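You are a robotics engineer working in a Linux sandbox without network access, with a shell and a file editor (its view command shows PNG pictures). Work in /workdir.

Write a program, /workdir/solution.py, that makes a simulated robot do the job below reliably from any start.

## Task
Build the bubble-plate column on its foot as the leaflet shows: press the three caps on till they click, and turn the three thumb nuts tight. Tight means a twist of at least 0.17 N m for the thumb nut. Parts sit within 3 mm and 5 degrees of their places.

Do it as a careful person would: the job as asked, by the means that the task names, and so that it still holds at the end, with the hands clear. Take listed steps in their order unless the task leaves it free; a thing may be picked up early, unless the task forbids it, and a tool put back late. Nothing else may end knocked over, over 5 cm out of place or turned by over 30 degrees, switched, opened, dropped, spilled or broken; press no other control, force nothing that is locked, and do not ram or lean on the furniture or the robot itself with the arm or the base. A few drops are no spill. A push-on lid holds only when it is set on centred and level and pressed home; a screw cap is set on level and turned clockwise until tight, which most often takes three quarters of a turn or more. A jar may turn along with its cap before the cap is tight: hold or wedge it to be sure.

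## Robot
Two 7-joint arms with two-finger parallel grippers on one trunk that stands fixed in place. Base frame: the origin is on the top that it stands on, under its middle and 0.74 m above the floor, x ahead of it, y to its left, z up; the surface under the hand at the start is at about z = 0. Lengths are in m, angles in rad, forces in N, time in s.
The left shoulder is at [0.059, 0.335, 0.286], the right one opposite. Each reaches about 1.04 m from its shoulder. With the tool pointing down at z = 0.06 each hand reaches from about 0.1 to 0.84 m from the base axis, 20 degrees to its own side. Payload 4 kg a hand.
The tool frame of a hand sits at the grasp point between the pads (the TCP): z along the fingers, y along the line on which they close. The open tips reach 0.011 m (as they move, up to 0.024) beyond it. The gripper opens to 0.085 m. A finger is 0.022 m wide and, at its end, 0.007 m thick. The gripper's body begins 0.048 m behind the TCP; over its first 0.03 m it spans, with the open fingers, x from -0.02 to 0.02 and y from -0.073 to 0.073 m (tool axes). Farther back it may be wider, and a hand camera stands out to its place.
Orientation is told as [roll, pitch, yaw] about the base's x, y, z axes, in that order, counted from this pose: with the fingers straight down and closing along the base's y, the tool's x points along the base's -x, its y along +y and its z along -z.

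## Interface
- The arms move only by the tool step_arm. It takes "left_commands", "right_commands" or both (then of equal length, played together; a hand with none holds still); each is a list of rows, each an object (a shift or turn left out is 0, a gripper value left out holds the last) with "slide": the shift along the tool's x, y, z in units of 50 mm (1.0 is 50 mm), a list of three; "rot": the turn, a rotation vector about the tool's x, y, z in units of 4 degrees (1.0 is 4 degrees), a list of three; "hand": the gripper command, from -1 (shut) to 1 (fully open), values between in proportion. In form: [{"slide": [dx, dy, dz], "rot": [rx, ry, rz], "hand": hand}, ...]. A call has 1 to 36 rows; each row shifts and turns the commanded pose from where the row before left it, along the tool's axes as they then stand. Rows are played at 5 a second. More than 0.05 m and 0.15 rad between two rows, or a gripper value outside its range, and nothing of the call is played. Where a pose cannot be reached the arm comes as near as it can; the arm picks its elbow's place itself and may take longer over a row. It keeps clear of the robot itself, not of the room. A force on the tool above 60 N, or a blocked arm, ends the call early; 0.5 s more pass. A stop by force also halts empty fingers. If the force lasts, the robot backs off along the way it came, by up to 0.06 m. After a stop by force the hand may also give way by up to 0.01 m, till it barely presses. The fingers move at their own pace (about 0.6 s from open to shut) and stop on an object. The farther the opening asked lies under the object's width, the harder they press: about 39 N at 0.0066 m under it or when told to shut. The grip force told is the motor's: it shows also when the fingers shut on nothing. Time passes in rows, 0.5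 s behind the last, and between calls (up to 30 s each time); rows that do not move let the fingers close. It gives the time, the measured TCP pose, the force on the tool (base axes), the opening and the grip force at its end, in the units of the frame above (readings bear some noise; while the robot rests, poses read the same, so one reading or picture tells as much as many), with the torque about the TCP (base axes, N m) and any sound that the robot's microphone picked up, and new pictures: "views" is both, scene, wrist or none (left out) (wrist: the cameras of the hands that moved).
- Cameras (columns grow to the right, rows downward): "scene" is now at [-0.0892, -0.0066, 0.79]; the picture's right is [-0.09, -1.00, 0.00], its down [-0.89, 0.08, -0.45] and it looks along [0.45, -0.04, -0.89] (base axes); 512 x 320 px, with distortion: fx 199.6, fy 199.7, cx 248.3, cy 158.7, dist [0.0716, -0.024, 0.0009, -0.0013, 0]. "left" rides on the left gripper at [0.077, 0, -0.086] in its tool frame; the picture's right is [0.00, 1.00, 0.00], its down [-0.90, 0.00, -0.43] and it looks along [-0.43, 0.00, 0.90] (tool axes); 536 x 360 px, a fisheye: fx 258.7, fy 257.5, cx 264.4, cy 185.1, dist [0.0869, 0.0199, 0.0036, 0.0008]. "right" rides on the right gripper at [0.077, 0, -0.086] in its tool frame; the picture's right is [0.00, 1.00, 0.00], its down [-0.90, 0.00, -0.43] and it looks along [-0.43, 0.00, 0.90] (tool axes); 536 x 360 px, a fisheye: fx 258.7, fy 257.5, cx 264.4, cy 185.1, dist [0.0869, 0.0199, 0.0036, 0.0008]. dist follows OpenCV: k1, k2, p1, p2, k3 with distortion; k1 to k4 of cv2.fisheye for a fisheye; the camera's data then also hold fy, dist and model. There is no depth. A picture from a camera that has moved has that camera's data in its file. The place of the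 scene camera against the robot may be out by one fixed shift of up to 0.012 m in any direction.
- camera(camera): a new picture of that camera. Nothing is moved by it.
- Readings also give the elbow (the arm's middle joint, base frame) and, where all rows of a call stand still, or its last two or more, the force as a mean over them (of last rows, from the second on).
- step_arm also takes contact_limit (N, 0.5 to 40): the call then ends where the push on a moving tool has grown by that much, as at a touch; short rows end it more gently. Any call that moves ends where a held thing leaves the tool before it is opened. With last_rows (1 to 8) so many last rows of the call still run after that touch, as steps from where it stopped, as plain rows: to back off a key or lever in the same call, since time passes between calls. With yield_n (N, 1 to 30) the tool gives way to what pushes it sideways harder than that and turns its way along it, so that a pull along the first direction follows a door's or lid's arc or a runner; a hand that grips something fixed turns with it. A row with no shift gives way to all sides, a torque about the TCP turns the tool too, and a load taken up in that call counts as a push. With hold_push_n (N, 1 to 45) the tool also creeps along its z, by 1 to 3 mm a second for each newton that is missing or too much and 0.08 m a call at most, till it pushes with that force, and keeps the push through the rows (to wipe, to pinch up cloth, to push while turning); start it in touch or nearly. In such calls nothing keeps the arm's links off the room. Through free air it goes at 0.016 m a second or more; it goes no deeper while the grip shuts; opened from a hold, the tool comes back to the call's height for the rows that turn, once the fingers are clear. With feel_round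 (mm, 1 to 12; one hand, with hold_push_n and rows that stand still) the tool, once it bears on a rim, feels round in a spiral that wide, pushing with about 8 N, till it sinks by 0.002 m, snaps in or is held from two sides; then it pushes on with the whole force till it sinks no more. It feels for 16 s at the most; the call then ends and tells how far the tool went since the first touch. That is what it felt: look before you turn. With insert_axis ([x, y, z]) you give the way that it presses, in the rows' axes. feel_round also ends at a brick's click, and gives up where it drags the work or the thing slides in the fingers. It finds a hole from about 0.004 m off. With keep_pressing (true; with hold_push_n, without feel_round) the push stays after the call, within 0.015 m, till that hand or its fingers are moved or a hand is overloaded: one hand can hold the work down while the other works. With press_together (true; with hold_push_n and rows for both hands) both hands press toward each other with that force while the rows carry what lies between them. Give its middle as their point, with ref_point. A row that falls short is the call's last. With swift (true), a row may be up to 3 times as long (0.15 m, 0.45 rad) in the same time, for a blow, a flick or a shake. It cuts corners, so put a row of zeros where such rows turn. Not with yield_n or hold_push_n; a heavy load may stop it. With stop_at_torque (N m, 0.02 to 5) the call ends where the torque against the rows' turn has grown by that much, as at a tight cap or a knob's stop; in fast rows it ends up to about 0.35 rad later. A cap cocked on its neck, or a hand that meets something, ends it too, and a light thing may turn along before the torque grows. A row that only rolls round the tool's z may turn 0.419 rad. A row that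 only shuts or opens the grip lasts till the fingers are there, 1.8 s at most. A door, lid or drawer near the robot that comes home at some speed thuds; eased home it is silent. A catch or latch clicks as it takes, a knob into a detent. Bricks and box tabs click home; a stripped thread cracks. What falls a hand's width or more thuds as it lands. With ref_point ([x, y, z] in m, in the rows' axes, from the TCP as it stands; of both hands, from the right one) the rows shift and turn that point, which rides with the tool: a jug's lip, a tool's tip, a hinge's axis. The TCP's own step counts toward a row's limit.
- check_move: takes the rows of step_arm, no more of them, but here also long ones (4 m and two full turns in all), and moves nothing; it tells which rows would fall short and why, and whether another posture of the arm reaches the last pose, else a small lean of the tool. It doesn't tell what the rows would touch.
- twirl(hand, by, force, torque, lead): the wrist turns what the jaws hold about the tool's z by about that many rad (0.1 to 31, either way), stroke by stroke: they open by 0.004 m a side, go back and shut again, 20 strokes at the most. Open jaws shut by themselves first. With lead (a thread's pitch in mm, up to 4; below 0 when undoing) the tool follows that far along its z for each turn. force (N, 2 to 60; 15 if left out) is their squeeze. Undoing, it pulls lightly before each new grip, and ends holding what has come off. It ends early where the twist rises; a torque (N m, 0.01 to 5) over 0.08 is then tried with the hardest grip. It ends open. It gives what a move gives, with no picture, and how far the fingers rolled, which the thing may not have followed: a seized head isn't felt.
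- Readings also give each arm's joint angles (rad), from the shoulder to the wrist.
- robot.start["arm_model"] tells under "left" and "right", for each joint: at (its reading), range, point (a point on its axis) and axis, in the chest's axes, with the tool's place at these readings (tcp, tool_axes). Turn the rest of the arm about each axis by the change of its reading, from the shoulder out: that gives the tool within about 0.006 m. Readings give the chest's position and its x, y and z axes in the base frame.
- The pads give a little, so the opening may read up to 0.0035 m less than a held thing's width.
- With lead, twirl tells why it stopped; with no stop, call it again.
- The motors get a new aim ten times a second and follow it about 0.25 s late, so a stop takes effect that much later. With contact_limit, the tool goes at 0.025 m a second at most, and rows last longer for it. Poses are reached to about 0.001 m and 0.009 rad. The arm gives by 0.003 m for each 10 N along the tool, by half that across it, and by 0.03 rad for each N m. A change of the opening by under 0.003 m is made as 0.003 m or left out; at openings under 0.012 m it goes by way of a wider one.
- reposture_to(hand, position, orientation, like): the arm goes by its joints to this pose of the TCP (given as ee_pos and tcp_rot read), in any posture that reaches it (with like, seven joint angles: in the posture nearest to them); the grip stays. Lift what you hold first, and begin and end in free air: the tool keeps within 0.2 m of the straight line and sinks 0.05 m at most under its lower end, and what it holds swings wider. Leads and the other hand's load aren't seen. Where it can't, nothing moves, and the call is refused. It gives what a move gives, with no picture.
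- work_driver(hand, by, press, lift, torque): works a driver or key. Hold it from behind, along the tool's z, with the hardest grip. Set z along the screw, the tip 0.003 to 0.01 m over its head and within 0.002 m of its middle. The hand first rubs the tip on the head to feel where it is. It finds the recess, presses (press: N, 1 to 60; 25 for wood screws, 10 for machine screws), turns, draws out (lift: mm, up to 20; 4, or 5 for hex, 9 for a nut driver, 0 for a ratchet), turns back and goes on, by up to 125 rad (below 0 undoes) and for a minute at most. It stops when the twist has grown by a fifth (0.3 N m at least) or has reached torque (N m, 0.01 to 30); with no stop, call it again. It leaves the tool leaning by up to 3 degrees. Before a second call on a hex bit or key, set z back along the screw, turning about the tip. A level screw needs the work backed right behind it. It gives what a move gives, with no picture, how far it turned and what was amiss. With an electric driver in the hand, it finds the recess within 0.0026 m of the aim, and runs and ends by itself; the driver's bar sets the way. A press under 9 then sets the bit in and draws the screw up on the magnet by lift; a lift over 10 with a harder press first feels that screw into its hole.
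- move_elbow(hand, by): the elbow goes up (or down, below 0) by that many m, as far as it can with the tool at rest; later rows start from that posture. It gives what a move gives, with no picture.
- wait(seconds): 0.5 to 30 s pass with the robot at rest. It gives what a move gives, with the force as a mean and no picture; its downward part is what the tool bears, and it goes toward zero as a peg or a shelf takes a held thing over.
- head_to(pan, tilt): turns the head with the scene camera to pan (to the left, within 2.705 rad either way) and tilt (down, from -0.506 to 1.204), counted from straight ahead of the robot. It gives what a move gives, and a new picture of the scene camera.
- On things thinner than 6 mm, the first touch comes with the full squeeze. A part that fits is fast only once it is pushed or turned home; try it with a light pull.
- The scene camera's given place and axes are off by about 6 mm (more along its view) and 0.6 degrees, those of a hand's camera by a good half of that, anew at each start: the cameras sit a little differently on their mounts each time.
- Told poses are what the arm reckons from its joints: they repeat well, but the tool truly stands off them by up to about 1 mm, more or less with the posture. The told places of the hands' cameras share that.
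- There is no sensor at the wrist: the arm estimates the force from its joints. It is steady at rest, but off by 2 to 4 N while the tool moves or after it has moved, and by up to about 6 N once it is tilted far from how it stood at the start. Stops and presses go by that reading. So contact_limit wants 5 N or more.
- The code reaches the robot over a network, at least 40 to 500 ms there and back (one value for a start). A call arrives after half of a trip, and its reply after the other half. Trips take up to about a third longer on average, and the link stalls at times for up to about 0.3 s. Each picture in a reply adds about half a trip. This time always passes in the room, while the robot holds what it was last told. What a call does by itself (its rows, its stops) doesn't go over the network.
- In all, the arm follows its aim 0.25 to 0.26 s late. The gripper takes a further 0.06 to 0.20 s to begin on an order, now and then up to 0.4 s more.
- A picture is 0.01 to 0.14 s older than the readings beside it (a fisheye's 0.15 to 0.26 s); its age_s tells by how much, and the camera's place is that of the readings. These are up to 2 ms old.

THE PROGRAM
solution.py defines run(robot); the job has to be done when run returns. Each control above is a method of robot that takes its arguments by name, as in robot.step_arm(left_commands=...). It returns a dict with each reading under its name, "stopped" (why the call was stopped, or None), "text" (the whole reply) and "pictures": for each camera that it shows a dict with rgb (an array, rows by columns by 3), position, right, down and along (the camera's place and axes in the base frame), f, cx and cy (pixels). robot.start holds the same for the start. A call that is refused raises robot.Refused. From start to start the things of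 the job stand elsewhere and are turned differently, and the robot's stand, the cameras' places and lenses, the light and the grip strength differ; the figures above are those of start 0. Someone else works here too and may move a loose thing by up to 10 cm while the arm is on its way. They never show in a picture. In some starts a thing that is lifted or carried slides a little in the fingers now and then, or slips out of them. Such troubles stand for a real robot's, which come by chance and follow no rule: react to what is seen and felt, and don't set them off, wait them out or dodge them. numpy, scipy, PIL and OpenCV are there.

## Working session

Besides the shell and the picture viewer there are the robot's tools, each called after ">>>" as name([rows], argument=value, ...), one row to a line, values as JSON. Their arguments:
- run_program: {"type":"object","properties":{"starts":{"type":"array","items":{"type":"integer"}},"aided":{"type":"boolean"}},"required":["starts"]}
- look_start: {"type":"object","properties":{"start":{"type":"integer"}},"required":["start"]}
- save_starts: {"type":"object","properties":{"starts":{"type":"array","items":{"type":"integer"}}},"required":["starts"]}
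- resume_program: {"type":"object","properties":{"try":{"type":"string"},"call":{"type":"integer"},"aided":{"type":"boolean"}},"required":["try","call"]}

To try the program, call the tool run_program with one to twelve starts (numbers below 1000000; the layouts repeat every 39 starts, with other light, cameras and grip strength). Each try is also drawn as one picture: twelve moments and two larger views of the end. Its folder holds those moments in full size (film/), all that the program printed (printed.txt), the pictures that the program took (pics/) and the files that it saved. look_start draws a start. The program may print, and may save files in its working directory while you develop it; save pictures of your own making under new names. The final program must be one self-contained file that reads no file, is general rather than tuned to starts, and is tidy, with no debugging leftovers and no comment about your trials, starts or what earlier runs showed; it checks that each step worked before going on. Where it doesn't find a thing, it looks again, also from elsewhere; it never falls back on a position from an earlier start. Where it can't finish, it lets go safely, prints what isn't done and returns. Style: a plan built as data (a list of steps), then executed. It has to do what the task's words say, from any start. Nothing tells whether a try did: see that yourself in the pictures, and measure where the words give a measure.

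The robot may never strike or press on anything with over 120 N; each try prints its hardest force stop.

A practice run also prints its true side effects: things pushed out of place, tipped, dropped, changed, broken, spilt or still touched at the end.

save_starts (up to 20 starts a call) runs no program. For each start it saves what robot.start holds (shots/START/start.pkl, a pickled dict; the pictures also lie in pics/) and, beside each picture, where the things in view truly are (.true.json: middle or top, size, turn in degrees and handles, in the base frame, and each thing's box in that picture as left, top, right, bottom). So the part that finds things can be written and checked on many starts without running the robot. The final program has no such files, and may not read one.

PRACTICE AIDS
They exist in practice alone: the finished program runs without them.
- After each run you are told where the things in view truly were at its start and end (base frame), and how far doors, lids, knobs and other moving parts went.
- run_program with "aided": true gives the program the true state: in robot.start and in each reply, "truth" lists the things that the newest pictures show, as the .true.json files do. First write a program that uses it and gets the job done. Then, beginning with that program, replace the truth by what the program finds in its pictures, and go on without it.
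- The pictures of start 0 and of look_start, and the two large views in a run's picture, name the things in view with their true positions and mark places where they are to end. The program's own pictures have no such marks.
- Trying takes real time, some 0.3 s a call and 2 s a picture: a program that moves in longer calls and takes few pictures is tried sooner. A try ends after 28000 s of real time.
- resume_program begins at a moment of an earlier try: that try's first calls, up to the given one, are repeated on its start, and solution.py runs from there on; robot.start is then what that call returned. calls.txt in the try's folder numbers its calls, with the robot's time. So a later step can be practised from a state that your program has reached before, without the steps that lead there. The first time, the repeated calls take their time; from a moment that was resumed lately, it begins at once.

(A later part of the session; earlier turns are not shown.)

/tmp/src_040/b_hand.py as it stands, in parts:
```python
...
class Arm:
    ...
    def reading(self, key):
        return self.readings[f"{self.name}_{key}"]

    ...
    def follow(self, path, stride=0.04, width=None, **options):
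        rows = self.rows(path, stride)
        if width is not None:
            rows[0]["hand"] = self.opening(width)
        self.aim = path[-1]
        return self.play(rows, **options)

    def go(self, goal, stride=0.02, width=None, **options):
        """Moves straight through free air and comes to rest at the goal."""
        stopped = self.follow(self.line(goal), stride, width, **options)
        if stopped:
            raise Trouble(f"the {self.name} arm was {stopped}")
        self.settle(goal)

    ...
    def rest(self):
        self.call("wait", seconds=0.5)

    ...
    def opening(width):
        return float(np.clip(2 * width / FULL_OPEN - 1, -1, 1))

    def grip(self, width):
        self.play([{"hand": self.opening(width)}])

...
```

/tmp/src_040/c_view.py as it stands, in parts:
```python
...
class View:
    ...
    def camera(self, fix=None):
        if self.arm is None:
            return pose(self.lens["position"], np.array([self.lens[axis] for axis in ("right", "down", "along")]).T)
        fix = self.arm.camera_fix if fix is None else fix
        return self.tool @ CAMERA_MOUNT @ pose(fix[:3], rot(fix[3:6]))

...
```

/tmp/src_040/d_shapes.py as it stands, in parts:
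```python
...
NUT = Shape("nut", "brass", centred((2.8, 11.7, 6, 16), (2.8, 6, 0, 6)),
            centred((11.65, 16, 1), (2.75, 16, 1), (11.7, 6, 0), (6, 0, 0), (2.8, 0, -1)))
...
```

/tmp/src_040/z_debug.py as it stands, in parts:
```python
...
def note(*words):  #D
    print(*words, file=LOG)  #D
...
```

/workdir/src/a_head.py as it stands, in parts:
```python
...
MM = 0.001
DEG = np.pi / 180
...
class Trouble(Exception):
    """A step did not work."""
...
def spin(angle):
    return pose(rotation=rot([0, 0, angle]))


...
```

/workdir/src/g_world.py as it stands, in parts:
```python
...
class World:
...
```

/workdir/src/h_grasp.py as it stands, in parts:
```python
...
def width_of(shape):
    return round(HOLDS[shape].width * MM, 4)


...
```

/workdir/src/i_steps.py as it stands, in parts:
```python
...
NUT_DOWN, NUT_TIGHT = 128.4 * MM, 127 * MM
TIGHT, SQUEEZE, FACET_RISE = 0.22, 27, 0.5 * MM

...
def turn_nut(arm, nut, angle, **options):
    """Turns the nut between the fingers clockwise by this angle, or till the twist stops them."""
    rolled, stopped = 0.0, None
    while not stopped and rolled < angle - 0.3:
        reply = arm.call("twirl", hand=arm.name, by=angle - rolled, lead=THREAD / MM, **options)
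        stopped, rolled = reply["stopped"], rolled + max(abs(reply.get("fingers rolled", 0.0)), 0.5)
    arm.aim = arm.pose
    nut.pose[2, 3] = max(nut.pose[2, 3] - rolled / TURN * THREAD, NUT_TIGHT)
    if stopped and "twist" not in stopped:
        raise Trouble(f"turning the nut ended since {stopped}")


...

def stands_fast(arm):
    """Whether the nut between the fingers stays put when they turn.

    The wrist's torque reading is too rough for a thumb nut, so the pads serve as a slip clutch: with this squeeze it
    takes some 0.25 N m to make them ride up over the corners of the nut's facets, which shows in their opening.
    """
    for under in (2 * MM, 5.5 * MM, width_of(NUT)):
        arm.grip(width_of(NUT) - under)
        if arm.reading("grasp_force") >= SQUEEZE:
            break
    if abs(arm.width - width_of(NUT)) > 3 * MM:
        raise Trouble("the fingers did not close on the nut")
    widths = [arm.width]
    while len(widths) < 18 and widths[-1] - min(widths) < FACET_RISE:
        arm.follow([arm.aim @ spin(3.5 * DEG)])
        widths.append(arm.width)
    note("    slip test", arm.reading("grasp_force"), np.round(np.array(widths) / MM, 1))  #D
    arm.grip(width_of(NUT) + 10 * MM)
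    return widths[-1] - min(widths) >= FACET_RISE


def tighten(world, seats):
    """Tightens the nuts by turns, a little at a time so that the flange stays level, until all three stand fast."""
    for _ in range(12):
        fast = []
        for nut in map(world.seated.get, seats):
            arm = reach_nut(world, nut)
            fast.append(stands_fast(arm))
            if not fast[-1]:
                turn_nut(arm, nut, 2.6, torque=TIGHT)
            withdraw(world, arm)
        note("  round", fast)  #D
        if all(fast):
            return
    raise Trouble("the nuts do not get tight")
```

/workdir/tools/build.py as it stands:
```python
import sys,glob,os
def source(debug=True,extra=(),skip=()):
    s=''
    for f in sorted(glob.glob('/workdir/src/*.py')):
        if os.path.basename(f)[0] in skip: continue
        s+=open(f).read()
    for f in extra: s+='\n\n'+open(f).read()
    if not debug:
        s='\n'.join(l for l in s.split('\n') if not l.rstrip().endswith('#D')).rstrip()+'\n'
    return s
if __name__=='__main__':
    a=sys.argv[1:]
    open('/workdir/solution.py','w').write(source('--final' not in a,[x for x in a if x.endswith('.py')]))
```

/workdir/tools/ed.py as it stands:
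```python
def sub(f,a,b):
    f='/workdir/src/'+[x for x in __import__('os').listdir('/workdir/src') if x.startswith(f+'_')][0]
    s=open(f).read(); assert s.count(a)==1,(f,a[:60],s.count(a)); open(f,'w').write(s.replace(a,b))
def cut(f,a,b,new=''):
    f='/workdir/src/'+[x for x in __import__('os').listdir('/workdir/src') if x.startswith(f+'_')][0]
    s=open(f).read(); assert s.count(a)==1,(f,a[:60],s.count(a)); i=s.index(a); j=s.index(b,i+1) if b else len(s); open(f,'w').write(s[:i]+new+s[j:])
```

```bash
cd /workdir && python3 - <<'E'
import glob,re,itertools
for d in sorted(glob.glob('runs/03[89]*')+glob.glob('runs/04[01]*')):
    s=open(d+'/log.txt').read()
    out=[]
    for m in re.finditer(r'slip test (\S+) \[([^\]]*)\]',s):
        w=m.group(2).split()
        g=[(k,len(list(v))) for k,v in itertools.groupby(w)]
        if len(g)>1: out.append(' '.join(f"{k[1:]}x{n}" for k,n in g))
    if out: print(d[5:8],d[14:],' | '.join(out))
E
```

```text
038 11 3.9x10 3.6x8 | 3.6x2 3.9x1 4.3x1 | 3.6x2 3.9x1 4.3x1 | 3.6x5 3.9x1 4.3x1 | 3.9x1 3.6x2 3.9x3 4.3x1 | 3.6x2 3.9x1 4.3x1
038 4 4.1x2 3.8x16 | 4.1x1 3.8x2 4.1x2 4.5x1 | 4.5x4 4.1x2 3.8x5 4.1x3 4.5x1 | 4.1x1 3.8x4 4.1x4 4.5x1
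038 5 3.7x2 4.1x2 4.4x1 | 4.4x8 4.1x2 3.7x3 4.1x3 4.4x1 | 4.1x2 4.4x5 4.1x2 3.7x3 4.1x3 4.4x1
038 9 4.4x15 4.1x3 | 4.1x1 3.8x17 | 4.4x1 4.1x2 3.8x6 4.1x3 4.4x1 | 4.4x3 4.1x2 3.8x2 4.1x2 4.4x1 | 4.1x2 3.8x2 4.1x1 4.4x1 | 3.8x2 4.1x2 4.4x1
039 41 4.x2 4.5x1 | 4.x2 4.5x1 | 4.x3 3.5x15 | 4.x2 4.5x1 | 4.x2 3.5x8 4.x1 | 4.5x2 4.x2 3.5x6 4.x1
039 42 4.5x3 4.1x2 3.5x1 4.1x1 | 3.5x4 4.1x1 | 4.5x3 4.1x2 3.5x1 4.1x1 | 4.5x1 4.1x2 3.5x2 4.1x1 | 3.5x4 4.1x1 | 4.5x3 4.1x2 3.5x1 4.1x1 | 4.5x1 4.1x2 3.5x2 4.1x1
039 46 4.1x14 3.8x4 | 4.1x5 3.8x13 | 4.5x1 4.1x1 3.8x2 4.1x2 4.5x1 | 4.5x3 4.1x2 3.8x7 4.1x4 4.5x1 | 4.1x4 4.5x3 4.1x2 3.8x2 4.1x3 4.5x1
039 47 3.5x1 4.x1 | 4.3x2 4.x2 3.5x2 4.x1 | 3.5x1 4.x1
039 49 4.4x2 4.x2 3.6x2 4.x1 4.4x1 | 4.x1 3.6x3 4.x3 4.4x1 | 4.x1 4.4x3 4.x2 3.6x2 4.x3 4.4x1
039 51 4.1x13 3.5x5 | 4.1x3 4.5x4 4.1x1 3.5x3 4.1x1 | 4.1x10 3.5x3 4.1x1 | 4.1x1 3.5x2 4.1x1 | 4.5x14 4.1x2 3.5x2 | 4.1x1 3.5x2 4.1x1 | 3.5x5 4.1x1 | 4.1x2 3.5x4 4.1x1 | 4.1x1 3.5x2 4.1x1 | 4.5x2 4.1x2 3.5x2 4.1x1
039 52 4.4x2 4.x1 3.6x2 4.x2 4.4x1 | 4.4x2 4.x1 3.6x2 4.x2 4.4x1 | 3.6x6 4.x2 4.4x1 | 4.x7 4.4x4 4.x1 3.6x2 4.x3 4.4x1
040 45 3.9x4 4.5x1 | 3.6x2 3.9x2 4.5x1 | 4.5x10 3.9x2 3.6x6 | 3.6x2 3.9x2 4.5x1 | 3.6x6 3.9x2 4.5x1 | 3.9x5 4.5x1
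040 53 4.3x2 4.x1 3.5x2 4.x1 | 4.x1 3.5x6 4.x1 | 4.3x1 4.x2 3.5x3 4.x1
040 56 4.x2 3.6x16 | 4.4x3 4.x1 3.6x2 4.x2 4.4x1 | 4.4x4 4.x1 3.6x4 4.x3 4.4x1 | 4.4x3 4.x2 3.6x2 4.x2 4.4x1
040 57 4.3x10 4.x2 3.7x6 | 4.x1 3.7x2 4.x2 4.3x1 | 4.x1 3.7x2 4.x2 4.3x1 | 4.x1 3.7x7 4.x2 4.3x1 | 4.x1 3.7x2 4.x2 4.3x1
040 59 4.3x3 4.x15 | 4.x2 4.3x3 4.x2 3.7x2 4.x2 4.3x1 | 4.3x3 4.x1 3.7x6 4.x5 4.3x1 | 4.x2 4.3x3 4.x2 3.7x2 4.x2 4.3x1 | 4.3x1 4.x2 3.7x2 4.x2 4.3x1 | 4.x2 4.3x3 4.x2 3.7x2 4.x2 4.3x1 | 4.3x1 4.x2 3.7x2 4.x4 4.3x1 | 4.3x3 4.x1 3.7x2 4.x2 4.3x1
040 60 4.x10 3.6x8 | 3.6x2 4.x2 4.4x1 | 4.x13 4.4x4 4.x1 | 3.6x2 4.x2 4.4x1 | 4.x2 3.6x6 4.x1 4.4x1 | 4.x1 3.6x1 4.x2 4.4x1 | 4.4x9 4.x2 3.6x3 4.x4 | 4.4x4 4.x2 3.6x2 4.x1 4.4x1 | 3.6x2 4.x2 4.4x1 | 4.x2 4.4x3 4.x2 3.6x2 4.x2 4.4x1
041 54 4.x1 3.6x2 4.x1 4.4x1 | 4.x1 3.6x2 4.x1 4.4x1 | 4.4x1 4.x2 3.6x4 4.x2 4.4x1 | 4.x1 3.6x2 4.x1 4.4x1 | 4.x1 3.6x3 4.x4 4.4x1
041 62 4.x9 3.5x9 | 4.x16 3.5x2 | 3.5x2 4.x1 | 3.5x2 4.x1 | 4.5x9 4.x2 3.5x1 4.x1 | 3.5x2 4.x1 | 4.x1 3.5x2 4.x1
041 63 3.5x2 4.x1 | 4.x2 3.5x13 4.x1 | 3.5x17 4.x1 | 3.5x2 4.x1
041 65 4.3x1 3.9x2 3.6x2 3.9x2 4.3x1 | 4.3x2 3.9x1 3.6x7 3.9x4 4.3x1 | 4.3x3 3.9x2 3.6x4 3.9x3 4.3x1
041 66 3.7x1 3.9x2 4.4x1 | 3.7x1 3.9x2 4.4x1 | 4.4x6 3.9x2 3.7x6 3.9x4 | 3.7x1 3.9x2 4.4x1 | 3.9x1 3.7x4 3.9x2 4.4x1 | 3.7x1 3.9x2 4.4x1 | 3.7x1 3.9x4 4.4x1 | 4.4x1 3.9x2 3.7x2 3.9x2 4.4x1
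041 67 4.3x1 4.x2 3.7x2 4.x2 4.3x1 | 4.x11 4.3x3 4.x2 3.7x2 | 3.7x6 4.x4 4.3x1 | 4.3x1 4.x2 3.7x2 4.x1 4.3x1 | 4.x1 4.3x3 4.x2 3.7x2 4.x2 4.3x1 | 4.x1 4.3x4 4.x1 3.7x2 4.x2 4.3x1
041 68 4.6x2 4.2x2 3.8x2 4.2x1 4.6x1 | 3.8x13 4.2x4 4.6x1 | 4.6x2 4.2x2 3.8x2 4.2x1 4.6x1 | 4.6x3 4.2x2 3.8x5 4.2x4 4.6x1 | 4.6x3 4.2x2 3.8x3 4.2x3 4.6x1
```

```bash
cd /workdir && python3 - <<'E'
import sys; sys.path.insert(0,'tools')
from ed import *
cut('i','def stands_fast(','def tighten(','''def squeeze_nut(arm):
    """Squeezes the nut firmly, but no harder than needed; tells whether the gripper is that strong."""
    for under in (2 * MM, 5.5 * MM, width_of(NUT)):
        arm.grip(width_of(NUT) - under)
        if abs(arm.width - width_of(NUT)) > 3 * MM:
            raise Trouble("the fingers did not close on the nut")
        if arm.reading("grasp_force") >= SQUEEZE:
            return True
    return False


def stands_fast(arm):
    """Whether the nut between the fingers stays put when they turn.

    The wrist's torque reading is too rough for a thumb nut, so the pads serve as a slip clutch: with a firm squeeze it
    takes some 0.25 N m to make them ride over the corners of the nut's facets, which shows in their opening. A weak
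    gripper gives only about 0.2 N m, and goes on for several strokes to get all of that into the nut.
    """
    start = arm.aim
    for _ in range(4):
        arm.go(start)
        firm, widths, fast = squeeze_nut(arm), [arm.width], False
        while len(widths) < 19 and not (fast and firm):
            arm.follow([arm.aim @ spin(3.5 * DEG)])
            widths.append(arm.width)
            fast = any(change > 0 for change in [change for change in np.diff(widths) if change][:-1])
        note("    slip test", arm.reading("grasp_force"), np.round(np.array(widths) / MM, 1))  #D
        arm.grip(width_of(NUT) + 10 * MM)
        if firm or not fast:
            break
    return fast


''')
sub('i','TIGHT, SQUEEZE, FACET_RISE = 0.22, 27, 0.5 * MM','TIGHT, SQUEEZE = 0.22, 27')
sub('i','''    if stopped and "twist" not in stopped:''','''    if stopped and "twist" not in stopped and "too hard" not in stopped:''')
E
cat > /tmp/x1.py <<'E'
def run(robot):
    world = World(robot); arm = world.arms[1]
    def yaws():
        r = robot.camera(camera="right")
        return [t["yaw"] for t in r["truth"] if "nut" in t["name"]]
    world.arms[0].grip(0); world.arms[0].rest(); print("left", world.arms[0].reading("grasp_force"))
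    print(yaws()); start = arm.aim
    for k in range(3):
        print(stands_fast(arm), arm.reading("joint angles")[6]); arm.go(start); print(yaws())
E
python3 tools/build.py /tmp/x1.py
```

```text
(no output)
```

>>> resume_program(try="041_start68", call=1348, aided=true)

```text
start 68: the program ran to its end; ended at 3333 s after 300 calls; force stops 0; side effects: none; picture: runs/044_start68/film.png
truly, at the start (base frame, m): bubble plate middle [0.382, 0.249, 0.027], turned -130.0 degrees; overflow pipe middle [0.463, 0.415, 0.024], turned 42.0 degrees; sight glass middle [0.224, 0.238, 0.035], turned 85.0 degrees; red gasket middle [0.511, -0.254, 0.005], turned -14.0 degrees; brass flange middle [0.336, -0.094, 0.018], turned -177.0 degrees; bubble cap middle [0.205, 0.409, 0.011], turned 87.0 degrees; bubble cap middle [0.158, 0.319, 0.011], turned -29.0 degrees; bubble cap middle [0.405, 0.426, 0.011], turned -14.0 degrees; thumb nut middle [0.099, -0.092, 0.008], turned -148.0 degrees; thumb nut middle [0.281, -0.203, 0.008], turned -6.0 degrees; thumb nut middle [0.219, -0.229, 0.008], turned -13.0 degrees; leaflet middle [0.622, 0.062, 0.133], turned -101.0 degrees; plate rest middle [0.388, 0.281, 0.009], turned -56.0 degrees; peg block middle [0.49, 0.385, 0.015], turned -73.0 degrees
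truly, at the end (base frame, m): bubble plate middle [0.34, 0.1, 0.057], turned 150.0 degrees; sight glass middle [0.34, 0.1, 0.086], turned -35.0 degrees; brass flange middle [0.341, 0.1, 0.141], turned 150.0 degrees; thumb nut middle [0.394, 0.1, 0.135], turned -140.0 degrees; thumb nut middle [0.313, 0.147, 0.136], turned 118.0 degrees; thumb nut middle [0.313, 0.053, 0.136], turned 123.0 degrees; plate rest middle [0.389, 0.281, 0.009], turned -56.0 degrees; leaflet middle [0.622, 0.062, 0.133], turned -101.0 degrees; peg block middle [0.49, 0.385, 0.015], turned -73.0 degrees
left 17.4
[-140.0, 117.0, 163.0]
True -1.899
[-140.0, 117.0, 136.0]
True -1.909
[-140.0, 118.0, 129.0]
True -1.92
[-140.0, 118.0, 123.0]
```

```bash
cd /workdir && python3 - <<'E'
import sys; sys.path.insert(0,'tools')
from ed import *
cut('i','def squeeze_nut(','def tighten(','''def squeeze_nut(arm):
    """Squeezes the nut firmly, but no harder than needed; gives the force by which the gripper falls short of that."""
    for under in (2 * MM, 5.5 * MM, width_of(NUT)):
        arm.grip(width_of(NUT) - under)
        if abs(arm.width - width_of(NUT)) > 3 * MM:
            raise Trouble("the fingers did not close on the nut")
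        if arm.reading("grasp_force") >= SQUEEZE:
            break
    return max(0.0, SQUEEZE - arm.reading("grasp_force"))


def stands_fast(arm):
    """Whether the nut between the fingers stays put when they turn.

    The wrist's torque reading is too rough for a thumb nut, so the pads serve as a slip clutch: with a firm squeeze it
    takes some 0.25 N m to make them ride over the corners of the nut's facets, which shows in their opening. A weak
    gripper gives only about 0.2 N m, and goes on for more strokes to get all of that into the nut.
    """
    start = arm.aim
    for stroke in itertools.count(1):
        arm.go(start)
        lack, widths, fast = squeeze_nut(arm), [arm.width], False
        while len(widths) < 19 and (lack or not fast):
            arm.follow([arm.aim @ spin(3.5 * DEG)])
            widths.append(arm.width)
            changes = [change for change in np.diff(widths) if change]
            fast = any(change > 0 for change in changes[:-1])
        note("    slip test", round(lack), np.round(np.array(widths) / MM, 1))  #D
        arm.grip(width_of(NUT) + 10 * MM)
        if not fast or stroke > lack:
            return fast


''')
E
python3 tools/build.py
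```

```text
(no output)
```

>>> run_program(starts=[58,47,69,70,71,72,73,74], aided=true)

```text
start 58: the program ran to its end; ended at 2868 s after 1638 calls; force stops 0; side effects: none; picture: runs/045_start58/film.png
truly, at the start (base frame, m): bubble plate middle [0.464, 0.176, 0.027], turned 4.0 degrees; overflow pipe middle [0.175, 0.164, 0.024], turned -33.0 degrees; sight glass middle [0.47, -0.016, 0.035], turned 94.0 degrees; red gasket middle [0.209, -0.165, 0.005], turned -80.0 degrees; brass flange middle [0.423, -0.166, 0.018], turned -12.0 degrees; bubble cap middle [0.206, -0.011, 0.011], turned -17.0 degrees; bubble cap middle [0.554, 0.272, 0.011], turned -11.0 degrees; bubble cap middle [0.359, 0.149, 0.011], turned -107.0 degrees; thumb nut middle [0.116, -0.124, 0.008], turned 104.0 degrees; thumb nut middle [0.32, -0.317, 0.008], turned 2.0 degrees; thumb nut middle [0.254, -0.292, 0.008], turned 0.0 degrees; plate rest middle [0.43, 0.19, 0.009], turned -94.0 degrees; peg block middle [0.38, 0.32, 0.015], turned -90.0 degrees; leaflet middle [0.652, -0.007, 0.133], turned -92.0 degrees
truly, at the end (base frame, m): bubble plate middle [0.34, 0.0, 0.057], turned 30.0 degrees; sight glass middle [0.341, 0.0, 0.085], turned 162.0 degrees; brass flange middle [0.34, 0.0, 0.141], turned 30.0 degrees; thumb nut middle [0.394, 0.0, 0.135], turned 98.0 degrees; thumb nut middle [0.313, -0.047, 0.135], turned 73.0 degrees; thumb nut middle [0.313, 0.047, 0.135], turned 9.0 degrees
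The column is built: all three caps clicked and all three nuts are tight.

start 47: the program ran to its end; ended at 3666 s after 1891 calls; force stops 0; side effects: none; picture: runs/045_start47/film.png
truly, at the start (base frame, m): bubble plate middle [0.34, 0.185, 0.023], turned -130.0 degrees; overflow pipe middle [0.298, 0.385, 0.024], turned 96.0 degrees; sight glass middle [0.18, -0.143, 0.035], turned 174.0 degrees; red gasket middle [0.403, -0.377, 0.005], turned -112.0 degrees; brass flange middle [0.405, -0.176, 0.018], turned 121.0 degrees; bubble cap middle [0.48, 0.401, 0.011], turned 23.0 degrees; bubble cap middle [0.15, 0.053, 0.011], turned 132.0 degrees; bubble cap middle [0.17, 0.299, 0.011], turned 29.0 degrees; thumb nut middle [0.277, -0.211, 0.008], turned 170.0 degrees; thumb nut middle [0.282, -0.149, 0.008], turned -113.0 degrees; thumb nut middle [0.227, 0.059, 0.008], turned 79.0 degrees; leaflet middle [0.631, -0.024, 0.133], turned -97.0 degrees; plate rest middle [0.301, 0.224, 0.009], turned -58.0 degrees; peg block middle [0.38, 0.32, 0.015], turned -90.0 degrees
truly, at the end (base frame, m): bubble plate middle [0.34, 0.0, 0.057], turned 150.0 degrees; overflow pipe middle [0.34, 0.0, 0.057], turned 93.0 degrees; sight glass middle [0.34, 0.0, 0.085], turned 178.0 degrees; brass flange middle [0.34, 0.0, 0.141], turned 30.0 degrees; bubble cap middle [0.35, -0.018, 0.062], turned -82.0 degrees; bubble cap middle [0.35, 0.018, 0.062], turned 152.0 degrees; bubble cap middle [0.319, 0.0, 0.062], turned -172.0 degrees; thumb nut middle [0.313, -0.047, 0.135], turned 94.0 degrees; thumb nut middle [0.313, 0.047, 0.135], turned -136.0 degrees; thumb nut middle [0.394, 0.0, 0.135], turned -141.0 degrees
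The column is built: all three caps clicked and all three nuts are tight.

start 69: the program ran to its end; ended at 3514 s after 1669 calls; force stops 0; side effects: none; picture: runs/045_start69/film.png
truly, at the start (base frame, m): bubble plate middle [0.426, 0.127, 0.009], turned 0.0 degrees; overflow pipe middle [0.163, 0.18, 0.024], turned 24.0 degrees; sight glass middle [0.109, -0.14, 0.035], turned -159.0 degrees; red gasket middle [0.419, -0.035, 0.005], turned -77.0 degrees; brass flange middle [0.333, -0.205, 0.018], turned 41.0 degrees; bubble cap middle [0.159, 0.106, 0.011], turned -139.0 degrees; bubble cap middle [0.1, -0.03, 0.011], turned 93.0 degrees; bubble cap middle [0.251, 0.212, 0.011], turned -83.0 degrees; thumb nut middle [0.212, -0.066, 0.008], turned -105.0 degrees; thumb nut middle [0.182, -0.326, 0.008], turned 75.0 degrees; thumb nut middle [0.143, 0.038, 0.008], turned -37.0 degrees; leaflet middle [0.606, 0.072, 0.133], turned -90.0 degrees; plate rest middle [0.35, 0.23, 0.009], turned -90.0 degrees; peg block middle [0.33, 0.37, 0.015], turned -90.0 degrees
truly, at the end (base frame, m): bubble plate middle [0.29, 0.05, 0.057], turned 30.0 degrees; overflow pipe middle [0.291, 0.05, 0.057], turned 68.0 degrees; brass flange middle [0.29, 0.049, 0.141], turned 30.0 degrees; bubble cap middle [0.3, 0.068, 0.062], turned -123.0 degrees; bubble cap middle [0.301, 0.032, 0.062], turned 62.0 degrees; bubble cap middle [0.27, 0.05, 0.062], turned 161.0 degrees; thumb nut middle [0.344, 0.05, 0.135], turned -142.0 degrees; thumb nut middle [0.263, 0.003, 0.135], turned -40.0 degrees; thumb nut middle [0.263, 0.097, 0.135], turned 16.0 degrees
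set nut 1 on its rod: the left arm was stopped in row 4 (left hand): the held thing left the tool; the commanded pose is now the measured one
set nut 1 on its rod: the right arm was stopped in row 4 (right hand): the held thing left the tool; the commanded pose is now the measured one
The column is built: all three caps clicked and all three nuts are tight.

start 70: the program ran to its end; ended at 7135 s after 3716 calls; force stops 0; side effects: none; picture: runs/045_start70/film.png
truly, at the start (base frame, m): bubble plate middle [0.451, 0.135, 0.024], turned 28.0 degrees; overflow pipe middle [0.438, -0.009, 0.024], turned -72.0 degrees; sight glass middle [0.219, -0.217, 0.035], turned -105.0 degrees; red gasket middle [0.248, -0.378, 0.005], turned -150.0 degrees; brass flange middle [0.408, -0.221, 0.018], turned -65.0 degrees; bubble cap middle [0.494, 0.019, 0.011], turned -61.0 degrees; bubble cap middle [0.322, 0.246, 0.011], turned 80.0 degrees; bubble cap middle [0.312, 0.072, 0.011], turned -83.0 degrees; thumb nut middle [0.344, -0.421, 0.008], turned -116.0 degrees; thumb nut middle [0.486, -0.374, 0.008], turned -82.0 degrees; thumb nut middle [0.477, -0.431, 0.008], turned -148.0 degrees; leaflet middle [0.657, -0.058, 0.133], turned -88.0 degrees; plate rest middle [0.4, 0.142, 0.009], turned -101.0 degrees; peg block middle [0.38, 0.27, 0.015], turned -90.0 degrees
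truly, at the end (base frame, m): bubble plate middle [0.34, -0.05, 0.057], turned 30.0 degrees; brass flange middle [0.341, -0.05, 0.142], turned 30.0 degrees; thumb nut middle [0.311, -0.054, 0.136], turned -44.0 degrees; thumb nut middle [0.394, -0.05, 0.137], turned 108.0 degrees; thumb nut middle [0.313, -0.003, 0.136], turned 101.0 degrees
set cap 3 on its riser: the cap is no longer in its place
set nut 2 on its rod: the right arm does not get to its aim
getting clear: the right arm does not get to its aim
getting clear: the right arm does not get to its aim
getting clear: the right arm does not get to its aim
set nut 3 on its rod: the right arm does not get to its aim
set nut 3 on its rod: the nut is not to be found
set nut 3 on its rod: the nut is not to be found
set nut 3 on its rod: the nut is not to be found
set nut 3 on its rod: the nut is not to be found
set nut 3 on its rod: the nut is not to be found
set nut 3 on its rod: the nut is not to be found
set nut 3 on its rod: the nut is not to be found
Not done: set nut 3 on its rod; run nut 3 down; turn the three nuts tight

start 71: the program ran to its end; ended at 2805 s after 1469 calls; force stops 0; side effects: none; picture: runs/045_start71/film.png
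truly, at the start (base frame, m): bubble plate middle [0.453, 0.141, 0.024], turned 104.0 degrees; overflow pipe middle [0.227, 0.212, 0.024], turned -133.0 degrees; sight glass middle [0.165, -0.017, 0.035], turned 89.0 degrees; red gasket middle [0.516, -0.389, 0.005], turned -26.0 degrees; brass flange middle [0.376, -0.176, 0.018], turned -178.0 degrees; bubble cap middle [0.198, 0.066, 0.011], turned -51.0 degrees; bubble cap middle [0.517, 0.012, 0.011], turned 148.0 degrees; bubble cap middle [0.56, 0.282, 0.011], turned -97.0 degrees; thumb nut middle [0.49, -0.057, 0.008], turned -23.0 degrees; thumb nut middle [0.364, -0.428, 0.008], turned -152.0 degrees; thumb nut middle [0.458, -0.007, 0.008], turned 66.0 degrees; plate rest middle [0.404, 0.154, 0.009], turned -101.0 degrees; peg block middle [0.38, 0.32, 0.015], turned -90.0 degrees; leaflet middle [0.652, -0.019, 0.133], turned -92.0 degrees
truly, at the end (base frame, m): bubble plate middle [0.34, -0.001, 0.057], turned 30.0 degrees; overflow pipe middle [0.34, 0.0, 0.057], turned -97.0 degrees; sight glass middle [0.34, -0.001, 0.086], turned 66.0 degrees; brass flange middle [0.34, -0.001, 0.141], turned 150.0 degrees; bubble cap middle [0.35, 0.017, 0.062], turned -95.0 degrees; bubble cap middle [0.32, -0.001, 0.062], turned -140.0 degrees; bubble cap middle [0.35, -0.018, 0.062], turned -121.0 degrees; thumb nut middle [0.394, 0.0, 0.135], turned -121.0 degrees; thumb nut middle [0.313, 0.047, 0.135], turned 85.0 degrees; thumb nut middle [0.313, -0.047, 0.135], turned -12.0 degrees
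set nut 1 on its rod: the nut is no longer in its place
The column is built: all three caps clicked and all three nuts are tight.

start 72: the program ran to its end; ended at 3202 s after 1521 calls; force stops 0; side effects: none; picture: runs/045_start72/film.png
truly, at the start (base frame, m): bubble plate middle [0.197, 0.303, 0.009], turned 90.0 degrees; overflow pipe middle [0.429, 0.366, 0.024], turned 130.0 degrees; sight glass middle [0.112, 0.022, 0.035], turned 74.0 degrees; red gasket middle [0.203, -0.379, 0.005], turned 67.0 degrees; brass flange middle [0.368, -0.128, 0.018], turned -168.0 degrees; bubble cap middle [0.37, 0.111, 0.011], turned 140.0 degrees; bubble cap middle [0.347, 0.437, 0.011], turned 8.0 degrees; bubble cap middle [0.198, 0.025, 0.011], turned -25.0 degrees; thumb nut middle [0.448, -0.318, 0.008], turned 176.0 degrees; thumb nut middle [0.394, -0.008, 0.008], turned 157.0 degrees; thumb nut middle [0.163, -0.232, 0.008], turned 130.0 degrees; leaflet middle [0.597, 0.117, 0.133], turned -91.0 degrees; plate rest middle [0.35, 0.23, 0.009], turned -90.0 degrees; peg block middle [0.33, 0.37, 0.015], turned -90.0 degrees
truly, at the end (base frame, m): bubble plate middle [0.29, 0.05, 0.057], turned 150.0 degrees; overflow pipe middle [0.29, 0.049, 0.057], turned 101.0 degrees; brass flange middle [0.29, 0.05, 0.141], turned 150.0 degrees; bubble cap middle [0.269, 0.05, 0.062], turned -4.0 degrees; bubble cap middle [0.3, 0.032, 0.062], turned -40.0 degrees; bubble cap middle [0.3, 0.067, 0.062], turned -93.0 degrees; thumb nut middle [0.263, 0.003, 0.135], turned -5.0 degrees; thumb nut middle [0.344, 0.05, 0.135], turned -171.0 degrees; thumb nut middle [0.263, 0.097, 0.135], turned -21.0 degrees
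set nut 3 on its rod: the right arm was stopped in row 10 (right hand): the held thing left the tool; the commanded pose is now the measured one
The column is built: all three caps clicked and all three nuts are tight.

start 73: the program ran to its end; ended at 3017 s after 1346 calls; force stops 0; side effects: none; picture: runs/045_start73/film.png
truly, at the start (base frame, m): bubble plate middle [0.372, 0.139, 0.027], turned -169.0 degrees; overflow pipe middle [0.179, 0.194, 0.024], turned 116.0 degrees; sight glass middle [0.475, -0.045, 0.035], turned 79.0 degrees; red gasket middle [0.222, -0.231, 0.005], turned -119.0 degrees; brass flange middle [0.445, -0.218, 0.018], turned -101.0 degrees; bubble cap middle [0.467, 0.303, 0.011], turned -33.0 degrees; bubble cap middle [0.186, -0.029, 0.011], turned 18.0 degrees; bubble cap middle [0.093, 0.085, 0.011], turned -173.0 degrees; thumb nut middle [0.411, -0.34, 0.008], turned -80.0 degrees; thumb nut middle [0.472, -0.343, 0.008], turned 152.0 degrees; thumb nut middle [0.562, -0.363, 0.008], turned -121.0 degrees; leaflet middle [0.656, 0.016, 0.133], turned -88.0 degrees; plate rest middle [0.342, 0.149, 0.009], turned -103.0 degrees
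truly, at the end (base frame, m): bubble plate middle [0.34, -0.05, 0.057], turned 150.0 degrees; overflow pipe middle [0.34, -0.049, 0.057], turned 92.0 degrees; sight glass middle [0.34, -0.05, 0.085], turned 67.0 degrees; brass flange middle [0.34, -0.05, 0.141], turned 30.0 degrees; bubble cap middle [0.35, -0.067, 0.062], turned -121.0 degrees; bubble cap middle [0.35, -0.032, 0.062], turned -106.0 degrees; bubble cap middle [0.319, -0.05, 0.062], turned 106.0 degrees; thumb nut middle [0.394, -0.05, 0.135], turned -96.0 degrees; thumb nut middle [0.313, -0.003, 0.135], turned -152.0 degrees; thumb nut middle [0.313, -0.097, 0.135], turned 143.0 degrees
The column is built: all three caps clicked and all three nuts are tight.

start 74: the program ran to its end; ended at 482 s after 271 calls; force stops 0; side effects: none; picture: runs/045_start74/film.png
truly, at the start (base frame, m): bubble plate middle [0.297, 0.29, 0.027], turned 161.0 degrees; overflow pipe middle [0.142, 0.391, 0.024], turned -74.0 degrees; sight glass middle [0.389, -0.1, 0.035], turned -132.0 degrees; red gasket middle [0.048, -0.179, 0.005], turned 132.0 degrees; brass flange middle [0.221, -0.015, 0.018], turned 98.0 degrees; bubble cap middle [0.292, 0.431, 0.011], turned -138.0 degrees; bubble cap middle [0.186, 0.295, 0.011], turned 152.0 degrees; bubble cap middle [0.144, 0.488, 0.011], turned -128.0 degrees; thumb nut middle [0.337, 0.143, 0.008], turned -151.0 degrees; thumb nut middle [0.067, 0.056, 0.008], turned 130.0 degrees; thumb nut middle [0.267, -0.145, 0.008], turned 159.0 degrees; leaflet middle [0.504, 0.207, 0.133], turned -91.0 degrees; plate rest middle [0.301, 0.321, 0.009], turned -89.0 degrees; peg block middle [0.23, 0.47, 0.015], turned -90.0 degrees
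truly, at the end (base frame, m): bubble plate middle [0.19, 0.15, 0.057], turned 150.0 degrees; overflow pipe middle [0.142, 0.391, 0.024], turned -74.0 degrees; sight glass middle [0.389, -0.1, 0.035], turned -132.0 degrees; red gasket middle [0.048, -0.179, 0.005], turned 132.0 degrees; brass flange middle [0.221, -0.015, 0.018], turned 98.0 degrees; bubble cap middle [0.292, 0.431, 0.011], turned -138.0 degrees; bubble cap middle [0.186, 0.295, 0.011], turned 152.0 degrees; bubble cap middle [0.144, 0.488, 0.011], turned -128.0 degrees; thumb nut middle [0.337, 0.143, 0.008], turned -151.0 degrees; thumb nut middle [0.067, 0.056, 0.008], turned 130.0 degrees; thumb nut middle [0.267, -0.145, 0.008], turned 159.0 degrees; plate rest middle [0.301, 0.32, 0.009], turned -89.0 degrees; peg block middle [0.23, 0.47, 0.015], turned -90.0 degrees; leaflet middle [0.504, 0.207, 0.133], turned -91.0 degrees
put the pipe into the plate: there is no clear way for the right arm
put the pipe into the plate: there is no clear way for the right arm
put the pipe into the plate: there is no clear way for the right arm
put the pipe into the plate: there is no clear way for the right arm
put the pipe into the plate: there is no clear way for the right arm
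put the pipe into the plate: there is no clear way for the right arm
put the pipe into the plate: there is no clear way for the right arm
put the pipe into the plate: there is no clear way for the right arm
take the hands away: there is no clear way for the right arm
take the hands away: there is no clear way for the right arm
take the hands away: there is no clear way for the right arm
take the hands away: there is no clear way for the right arm
take the hands away: there is no clear way for the right arm
take the hands away: there is no clear way for the right arm
take the hands away: there is no clear way for the right arm
take the hands away: there is no clear way for the right arm
Not done: put the pipe into the plate; set cap 1 on its riser; press cap 1 till it clicks; set cap 2 on its riser; press cap 2 till it clicks; set cap 3 on its riser; press cap 3 till it clicks; stand the glass on the plate; lay the gasket on the glass; slide the flange onto the rods; set nut 1 on its rod; run nut 1 down; set nut 2 on its rod; run nut 2 down; set nut 3 on its rod; run nut 3 down; turn the three nuts tight
```

```bash
cd /workdir; n=$(grep -n "TROUBLE" runs/045_start74/log.txt | head -1 | cut -d: -f1); grep -n "calibrated\|leaflet" runs/045_start74/log.txt | cut -c1-150; sed -n "$((n-16)),$((n+6))p" runs/045_start74/log.txt | cut -c1-190; echo ======; n=$(grep -n "TROUBLE the right arm does not" runs/045_start70/log.txt | head -1 | cut -d: -f1); sed -n "$((n-16)),$((n+34))p" runs/045_start70/log.txt | cut -c1-230
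```

```text
45:leaflet [501.  204.6   0. ] yaw -1.5 tilt 0.0
61:calibrated right 6 2 [189.7 150.1   0. ] yaw 0.1 tilt 0.0 0.71 [ 4.   0.2  4.  -3.9  3.8 -0.8 -1.2 -0.8  1. ]
75:calibrated left 4 4 [190.2 150.2   0. ] yaw -0.1 tilt 0.0 0.72 [ 0.8 -3.5  0.3  2.8  4.3 -1.5 -1.4 -0.5 -0.6]
      [314] step_arm r=2 p [184.9 141.4 106.7] yaw -119.3 tilt 0.6 F [-0.2, 0.0, -1.8] w 0.0603 q [ 1.3  0.6  0.   1.6 -0.   0.9 -0.2]  
      [317] step_arm r=3 p [184.4 141.2 180.5] yaw -119.3 tilt 0.6 F [-0.2, -1.4, 0.2] w 0.0853 q [ 1.3  0.5  0.   1.5 -0.   1.1 -0.2]  
      [322] step_arm r=20 p [182.4 147.3 179.7] yaw 149.9 tilt 0.2 F [-1.1, -1.1, -0.7] w 0.0853 q [ 1.6  0.6  0.4  1.6 -0.2  1.1 -1.6]  
      [322] step_arm r=1 p [182.5 146.6 173.8] yaw 150.0 tilt 0.2 F [1.1, 0.2, -0.5] w 0.0853 q [ 1.6  0.6  0.4  1.6 -0.2  1.1 -1.6]  
      picture v034 right
      [329] step_arm r=24 p [188.9 146.5 174. ] yaw -105.1 tilt 0.4 F [0.7, -0.7, -1.3] w 0.0853 q [ 1.3  0.6 -0.1  1.5  0.   1.  -0. ]  
      picture v035 right
      [336] step_arm r=24 p [193.9 144.3 173.8] yaw 0.0 tilt 0.2 F [1.4, 0.1, -0.8] w 0.0853 q [ 1.   0.6 -0.5  1.5  0.3  1.1  1.6]  
      [337] move_elbow hand=right by=0.25 p [193.6 144.6 174.1] yaw 0.0 tilt 0.2 F [0.4, 1.4, -0.4] w 0.0853 q [ 1.   0.6 -0.4  1.5  0.3  1.1  1.6]  
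      picture v036 right
  examined plate [-0.   0.2  0. ] yaw 0.5 tilt 0.4 0.72 TRUE-EST [-0.2 -0.5 -0.3] yaw 150.0 tilt 0
STEP put the pipe into the plate
      [341] step_arm r=1 p [193.7 144.2 180.1] yaw 0.0 tilt 0.2 F [0.4, -0.5, -0.1] w 0.0853 q [ 1.   0.6 -0.4  1.5  0.3  1.1  1.6]  
      [345] step_arm r=17 p [227.6 310.9 180.4] yaw -74.9 tilt 15.0 F [1.1, 0.5, 0.5] w 0.0853 q [ 1.3  0.8 -0.   1.2  0.   0.9  0.5]  
      [346] step_arm r=3 p [227.4 310.7 103.4] yaw -74.8 tilt 15.0 F [1.2, -0.6, 0.7] w 0.0853 q [ 1.3  0.8 -0.1  1.3  0.   0.8  0.5]  
      picture v037 right
TROUBLE there is no clear way for the right arm
      [353] step_arm r=4 p [226.3 311.4 115.9] yaw -74.8 tilt 15.1 F [1.7, -0.6, 0.2] w 0.0853 q [ 1.3  0.8 -0.1  1.3  0.   0.8  0.5]  
      [353] step_arm r=1 p [226.4 311.3 115.5] yaw -74.8 tilt 15.1 F [1.7, -0.6, 0.0] w 0.0853 q [ 1.3  0.8 -0.1  1.3  0.   0.8  0.5]  
STEP put the pipe into the plate
      [356] step_arm r=1 p [227.5 310.5 103.3] yaw -75.3 tilt 15.1 F [0.7, 1.2, -0.5] w 0.0853 q [ 1.3  0.8 -0.1  1.3  0.   0.8  0.5]  
      picture v038 right
TROUBLE there is no clear way for the right arm
======
      crept [0.2 0.2 0.5] [-0.03  0.11  0.11]
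      picture v166 right
    track nut [-0.2  0.2 -0.1] 0.83 0.83
     -> [ 344.3 -420.5    0.4] yaw 128.0 tilt 0.2 TRUE-EST [-0.2 -0.5 -0.4] yaw -116.0 tilt 0
      [2023] step_arm r=1 p [ 344.  -420.7   29.2] yaw 128.1 tilt 0.0 F [-1.0, 0.6, 1.6] w 0.024 q [ 2.5 -0.6  2.8  2.4  0.7  0.3 -1.2]  
      picture v167 right
    held [  0.    0.  -28.8] yaw -0.1 tilt 0.2 0.92 planned [  0.    0.  -29.7] yaw 0.0 tilt 0.0 free [ -0.    0.  -28.8] yaw -0.1 tilt 0.3
      [2027] step_arm r=4 p [ 343.8 -420.9   39. ] yaw 128.1 tilt 0.0 F [-1.3, -0.1, -0.4] w 0.024 q [ 2.5 -0.6  2.8  2.3  0.6  0.3 -1.2]  
      [2030] step_arm r=8 p [ 343.5 -420.7  114.4] yaw 128.1 tilt 0.0 F [-0.9, 0.1, 1.3] w 0.024 q [ 2.2 -0.4  2.5  2.3  0.4  0.6 -1. ]  
      [2034] step_arm r=5 p [ 343.9 -419.7  219.9] yaw 128.1 tilt 0.0 F [-0.1, -0.2, 2.1] w 0.024 q [ 2.  -0.1  2.3  2.1  0.1  1.  -0.6]  
      [2039] step_arm r=21 p [332.5 -31.1 220.9] yaw 169.0 tilt 0.5 F [-1.3, 0.3, 2.0] w 0.024 q [ 3.1 -0.8  1.6  1.8  0.8  1.4 -1.8]  
      [2040] move_elbow hand=right by=0.25 p [332.6 -31.1 220.9] yaw 169.0 tilt 0.5 F [-1.0, 0.3, 1.9] w 0.024 q [ 3.1 -0.8  1.6  1.8  0.8  1.4 -1.8]  
      [2042] step_arm r=2 p [332.8 -32.3 204. ] yaw 169.0 tilt 0.5 F [-1.4, 0.7, 2.3] w 0.024 q [ 3.1 -0.8  1.6  1.8  0.9  1.4 -1.9]  
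      [2043] move_elbow hand=right by=0.25 p [333.3 -32.  204.7] yaw 168.9 tilt 1.0 F [-1.3, 0.3, 2.4] w 0.024 q [ 3.1 -0.8  1.7  1.8  0.8  1.3 -1.8]  
      [2045] step_arm r=4 p [333.5 -30.9 204.4] yaw 168.9 tilt 0.9 F [-1.2, 0.2, 2.3] w 0.024 q [ 3.1 -0.8  1.7  1.8  0.8  1.3 -1.8]  
      [2048] step_arm r=4 p [333.4 -30.9 204.4] yaw 168.9 tilt 0.9 F [-1.3, 0.1, 2.4] w 0.024 q [ 3.1 -0.8  1.7  1.8  0.8  1.3 -1.8]  
TROUBLE the right arm does not get to its aim
      [2052] step_arm r=5 p [333.3 -30.9 216.8] yaw 168.9 tilt 1.0 F [-0.8, 0.5, 1.8] w 0.024 q [ 3.1 -0.8  1.6  1.8  0.8  1.3 -1.8]  
      [2053] step_arm r=1 p [333.3 -30.8 216.6] yaw 168.9 tilt 0.9 F [-0.9, 0.4, 1.8] w 0.024 q [ 3.1 -0.8  1.6  1.8  0.8  1.3 -1.8]  
      [2056] step_arm r=16 p [330.4 -27.7 214.4] yaw 171.4 tilt 1.4 F [-1.7, 0.3, 2.8] w 0.024 q [ 3.1 -0.8  1.6  1.8  0.8  1.3 -1.8]  
      [2057] move_elbow hand=right by=0.25 p [330.3 -27.8 214.3] yaw 171.4 tilt 1.4 F [-1.7, 0.3, 2.7] w 0.024 q [ 3.1 -0.8  1.6  1.8  0.8  1.3 -1.8]  
      [2058] step_arm r=1 p [330.9 -27.9 204.1] yaw 171.4 tilt 1.8 F [-2.1, -0.5, 1.7] w 0.024 q [ 3.1 -0.8  1.7  1.9  0.8  1.3 -1.8]  
      [2059] move_elbow hand=right by=0.25 p [330.9 -28.  203.9] yaw 171.4 tilt 1.8 F [-2.0, -0.3, 1.8] w 0.024 q [ 3.1 -0.8  1.7  1.9  0.8  1.3 -1.8]  
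TROUBLE in recovery the right arm does not get to its aim
      [2063] step_arm r=5 p [330.8 -28.2 216.3] yaw 171.4 tilt 1.8 F [-1.5, 0.0, 1.5] w 0.024 q [ 3.  -0.8  1.6  1.8  0.8  1.3 -1.8]  
      [2064] step_arm r=1 p [330.7 -28.2 216.1] yaw 171.4 tilt 1.8 F [-1.3, 0.1, 1.5] w 0.024 q [ 3.  -0.8  1.6  1.8  0.8  1.3 -1.8]  
      [2067] step_arm r=18 p [322.1 -25.  212.4] yaw 177.3 tilt 1.9 F [-1.0, -1.8, 0.7] w 0.024 q [ 3.1 -0.8  1.6  1.8  0.8  1.3 -1.7]  
      [2068] move_elbow hand=right by=0.25 p [322.1 -24.9 212.6] yaw 177.3 tilt 1.9 F [-0.8, -1.7, 0.9] w 0.024 q [ 3.1 -0.8  1.6  1.8  0.8  1.3 -1.7]  
      [2070] step_arm r=1 p [323.5 -26.2 202.8] yaw 177.3 tilt 2.3 F [-1.3, -0.5, 1.4] w 0.024 q [ 3.1 -0.9  1.6  1.9  0.9  1.3 -1.8]  
      [2071] move_elbow hand=right by=0.25 p [323.5 -26.1 202.7] yaw 177.3 tilt 2.4 F [-1.4, -1.0, 1.9] w 0.024 q [ 3.1 -0.8  1.7  1.9  0.8  1.2 -1.7]  
TROUBLE in recovery the right arm does not get to its aim
      [2075] step_arm r=5 p [323.  -26.3 214.3] yaw 177.3 tilt 2.4 F [-1.5, -0.3, 1.8] w 0.024 q [ 3.  -0.7  1.6  1.8  0.8  1.3 -1.7]  
      [2076] step_arm r=1 p [322.9 -26.3 214.1] yaw 177.3 tilt 2.4 F [-1.4, -0.3, 1.9] w 0.024 q [ 3.  -0.7  1.6  1.8  0.8  1.3 -1.7]  
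      [2079] step_arm r=11 p [318.9 -23.1 212.7] yaw 178.3 tilt 2.4 F [-0.9, -0.9, 1.8] w 0.024 q [ 3.1 -0.7  1.7  1.9  0.8  1.3 -1.6]  
      [2080] move_elbow hand=right by=0.25 p [318.9 -23.2 212.7] yaw 178.3 tilt 2.4 F [-0.8, -1.0, 1.9] w 0.024 q [ 3.1 -0.7  1.7  1.9  0.8  1.3 -1.6]  
      [2081] step_arm r=1 p [319.9 -23.2 202.4] yaw 178.3 tilt 2.9 F [-2.2, 0.2, 3.0] w 0.024 q [ 3.1 -0.8  1.7  1.9  0.8  1.2 -1.7]  
      [2082] move_elbow hand=right by=0.25 p [320.  -23.1 202.7] yaw 178.3 tilt 2.9 F [-2.0, 0.2, 2.8] w 0.024 q [ 3.1 -0.8  1.7  1.9  0.8  1.2 -1.7]  
TROUBLE in recovery the right arm does not get to its aim
      [2087] step_arm r=5 p [320.  -23.7 214.4] yaw 178.3 tilt 2.9 F [-0.7, -0.5, 1.5] w 0.024 q [ 3.  -0.7  1.6  1.9  0.8  1.3 -1.7]  
      [2088] step_arm r=1 p [319.9 -23.5 214.2] yaw 178.3 tilt 2.9 F [-1.0, -0.4, 1.5] w 0.024 q [ 3.  -0.8  1.6  1.9  0.8  1.3 -1.7]  
      [2093] step_arm r=36 contact_limit=6 p [322.5 -23.2 192.8] yaw 177.9 tilt 3.3 F [-1.1, 0.5, 1.8] w 0.024 q [ 3.1 -0.8  1.6  1.9  0.9  1.3 -1.8]  
      [2095] step_arm r=36 contact_limit=6 p [323.5 -23.3 184.6] yaw 177.8 tilt 3.6 F [-1.3, -0.3, 3.6] w 0.024 q [ 3.1 -0.8  1.7  1.9  0.9  1.2 -1.7] stopped in row 7 (right hand): the force on the tool changed by as much as was 
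      [2097] step_arm r=1 p [323.5 -23.3 184.5] yaw 177.8 tilt 3.6 F [-1.6, -0.2, 3.0] w 0.032 q [ 3.1 -0.8  1.7  1.9  0.9  1.2 -1.7]  
      [2099] step_arm r=4 p [322.9 -23.9 196.2] yaw 177.8 tilt 3.6 F [-1.7, -0.3, 2.3] w 0.032 q [ 3.  -0.8  1.6  1.9  0.8  1.2 -1.7]  
      [2100] step_arm r=1 p [323.7 -25.  206.3] yaw 177.8 tilt 3.6 F [-1.8, -0.6, 2.4] w 0.032 q [ 3.  -0.8  1.6  1.9  0.8  1.3 -1.7]  
STEP set nut 2 on its rod
      [2107] step_arm r=22 p [ 158.7 -601.9  379.5] yaw 109.9 tilt 0.3 F [-1.8, -0.9, 1.1] w 0.032 q [ 0.8 -0.7  1.   1.7  0.6  1.8 -1. ]  
      [2110] move_elbow hand=right by=0.25 p [ 159.3 -602.3  379.2] yaw 110.0 tilt 0.1 F [-2.1, 0.0, 1.3] w 0.032 q [ 0.1 -0.2  1.1  1.7  0.2  1.5 -0.3]  
      [2116] step_arm l=20 p [289.8  71.4 106.6] yaw 149.7 tilt 0.2 F [-0.2, -1.3, -1.0] w 0.0848 q [ 0.6  0.4 -0.2  2.1  0.2  0.6 -0.5]  
      [2119] step_arm l=1 p [292.   70.6 108.7] yaw 149.8 tilt 0.1 F [-0.9, -1.5, -1.3] w 0.0848 q [ 0.6  0.4 -0.3  2.1  0.2  0.6 -0.5]  
      picture v168 left
```

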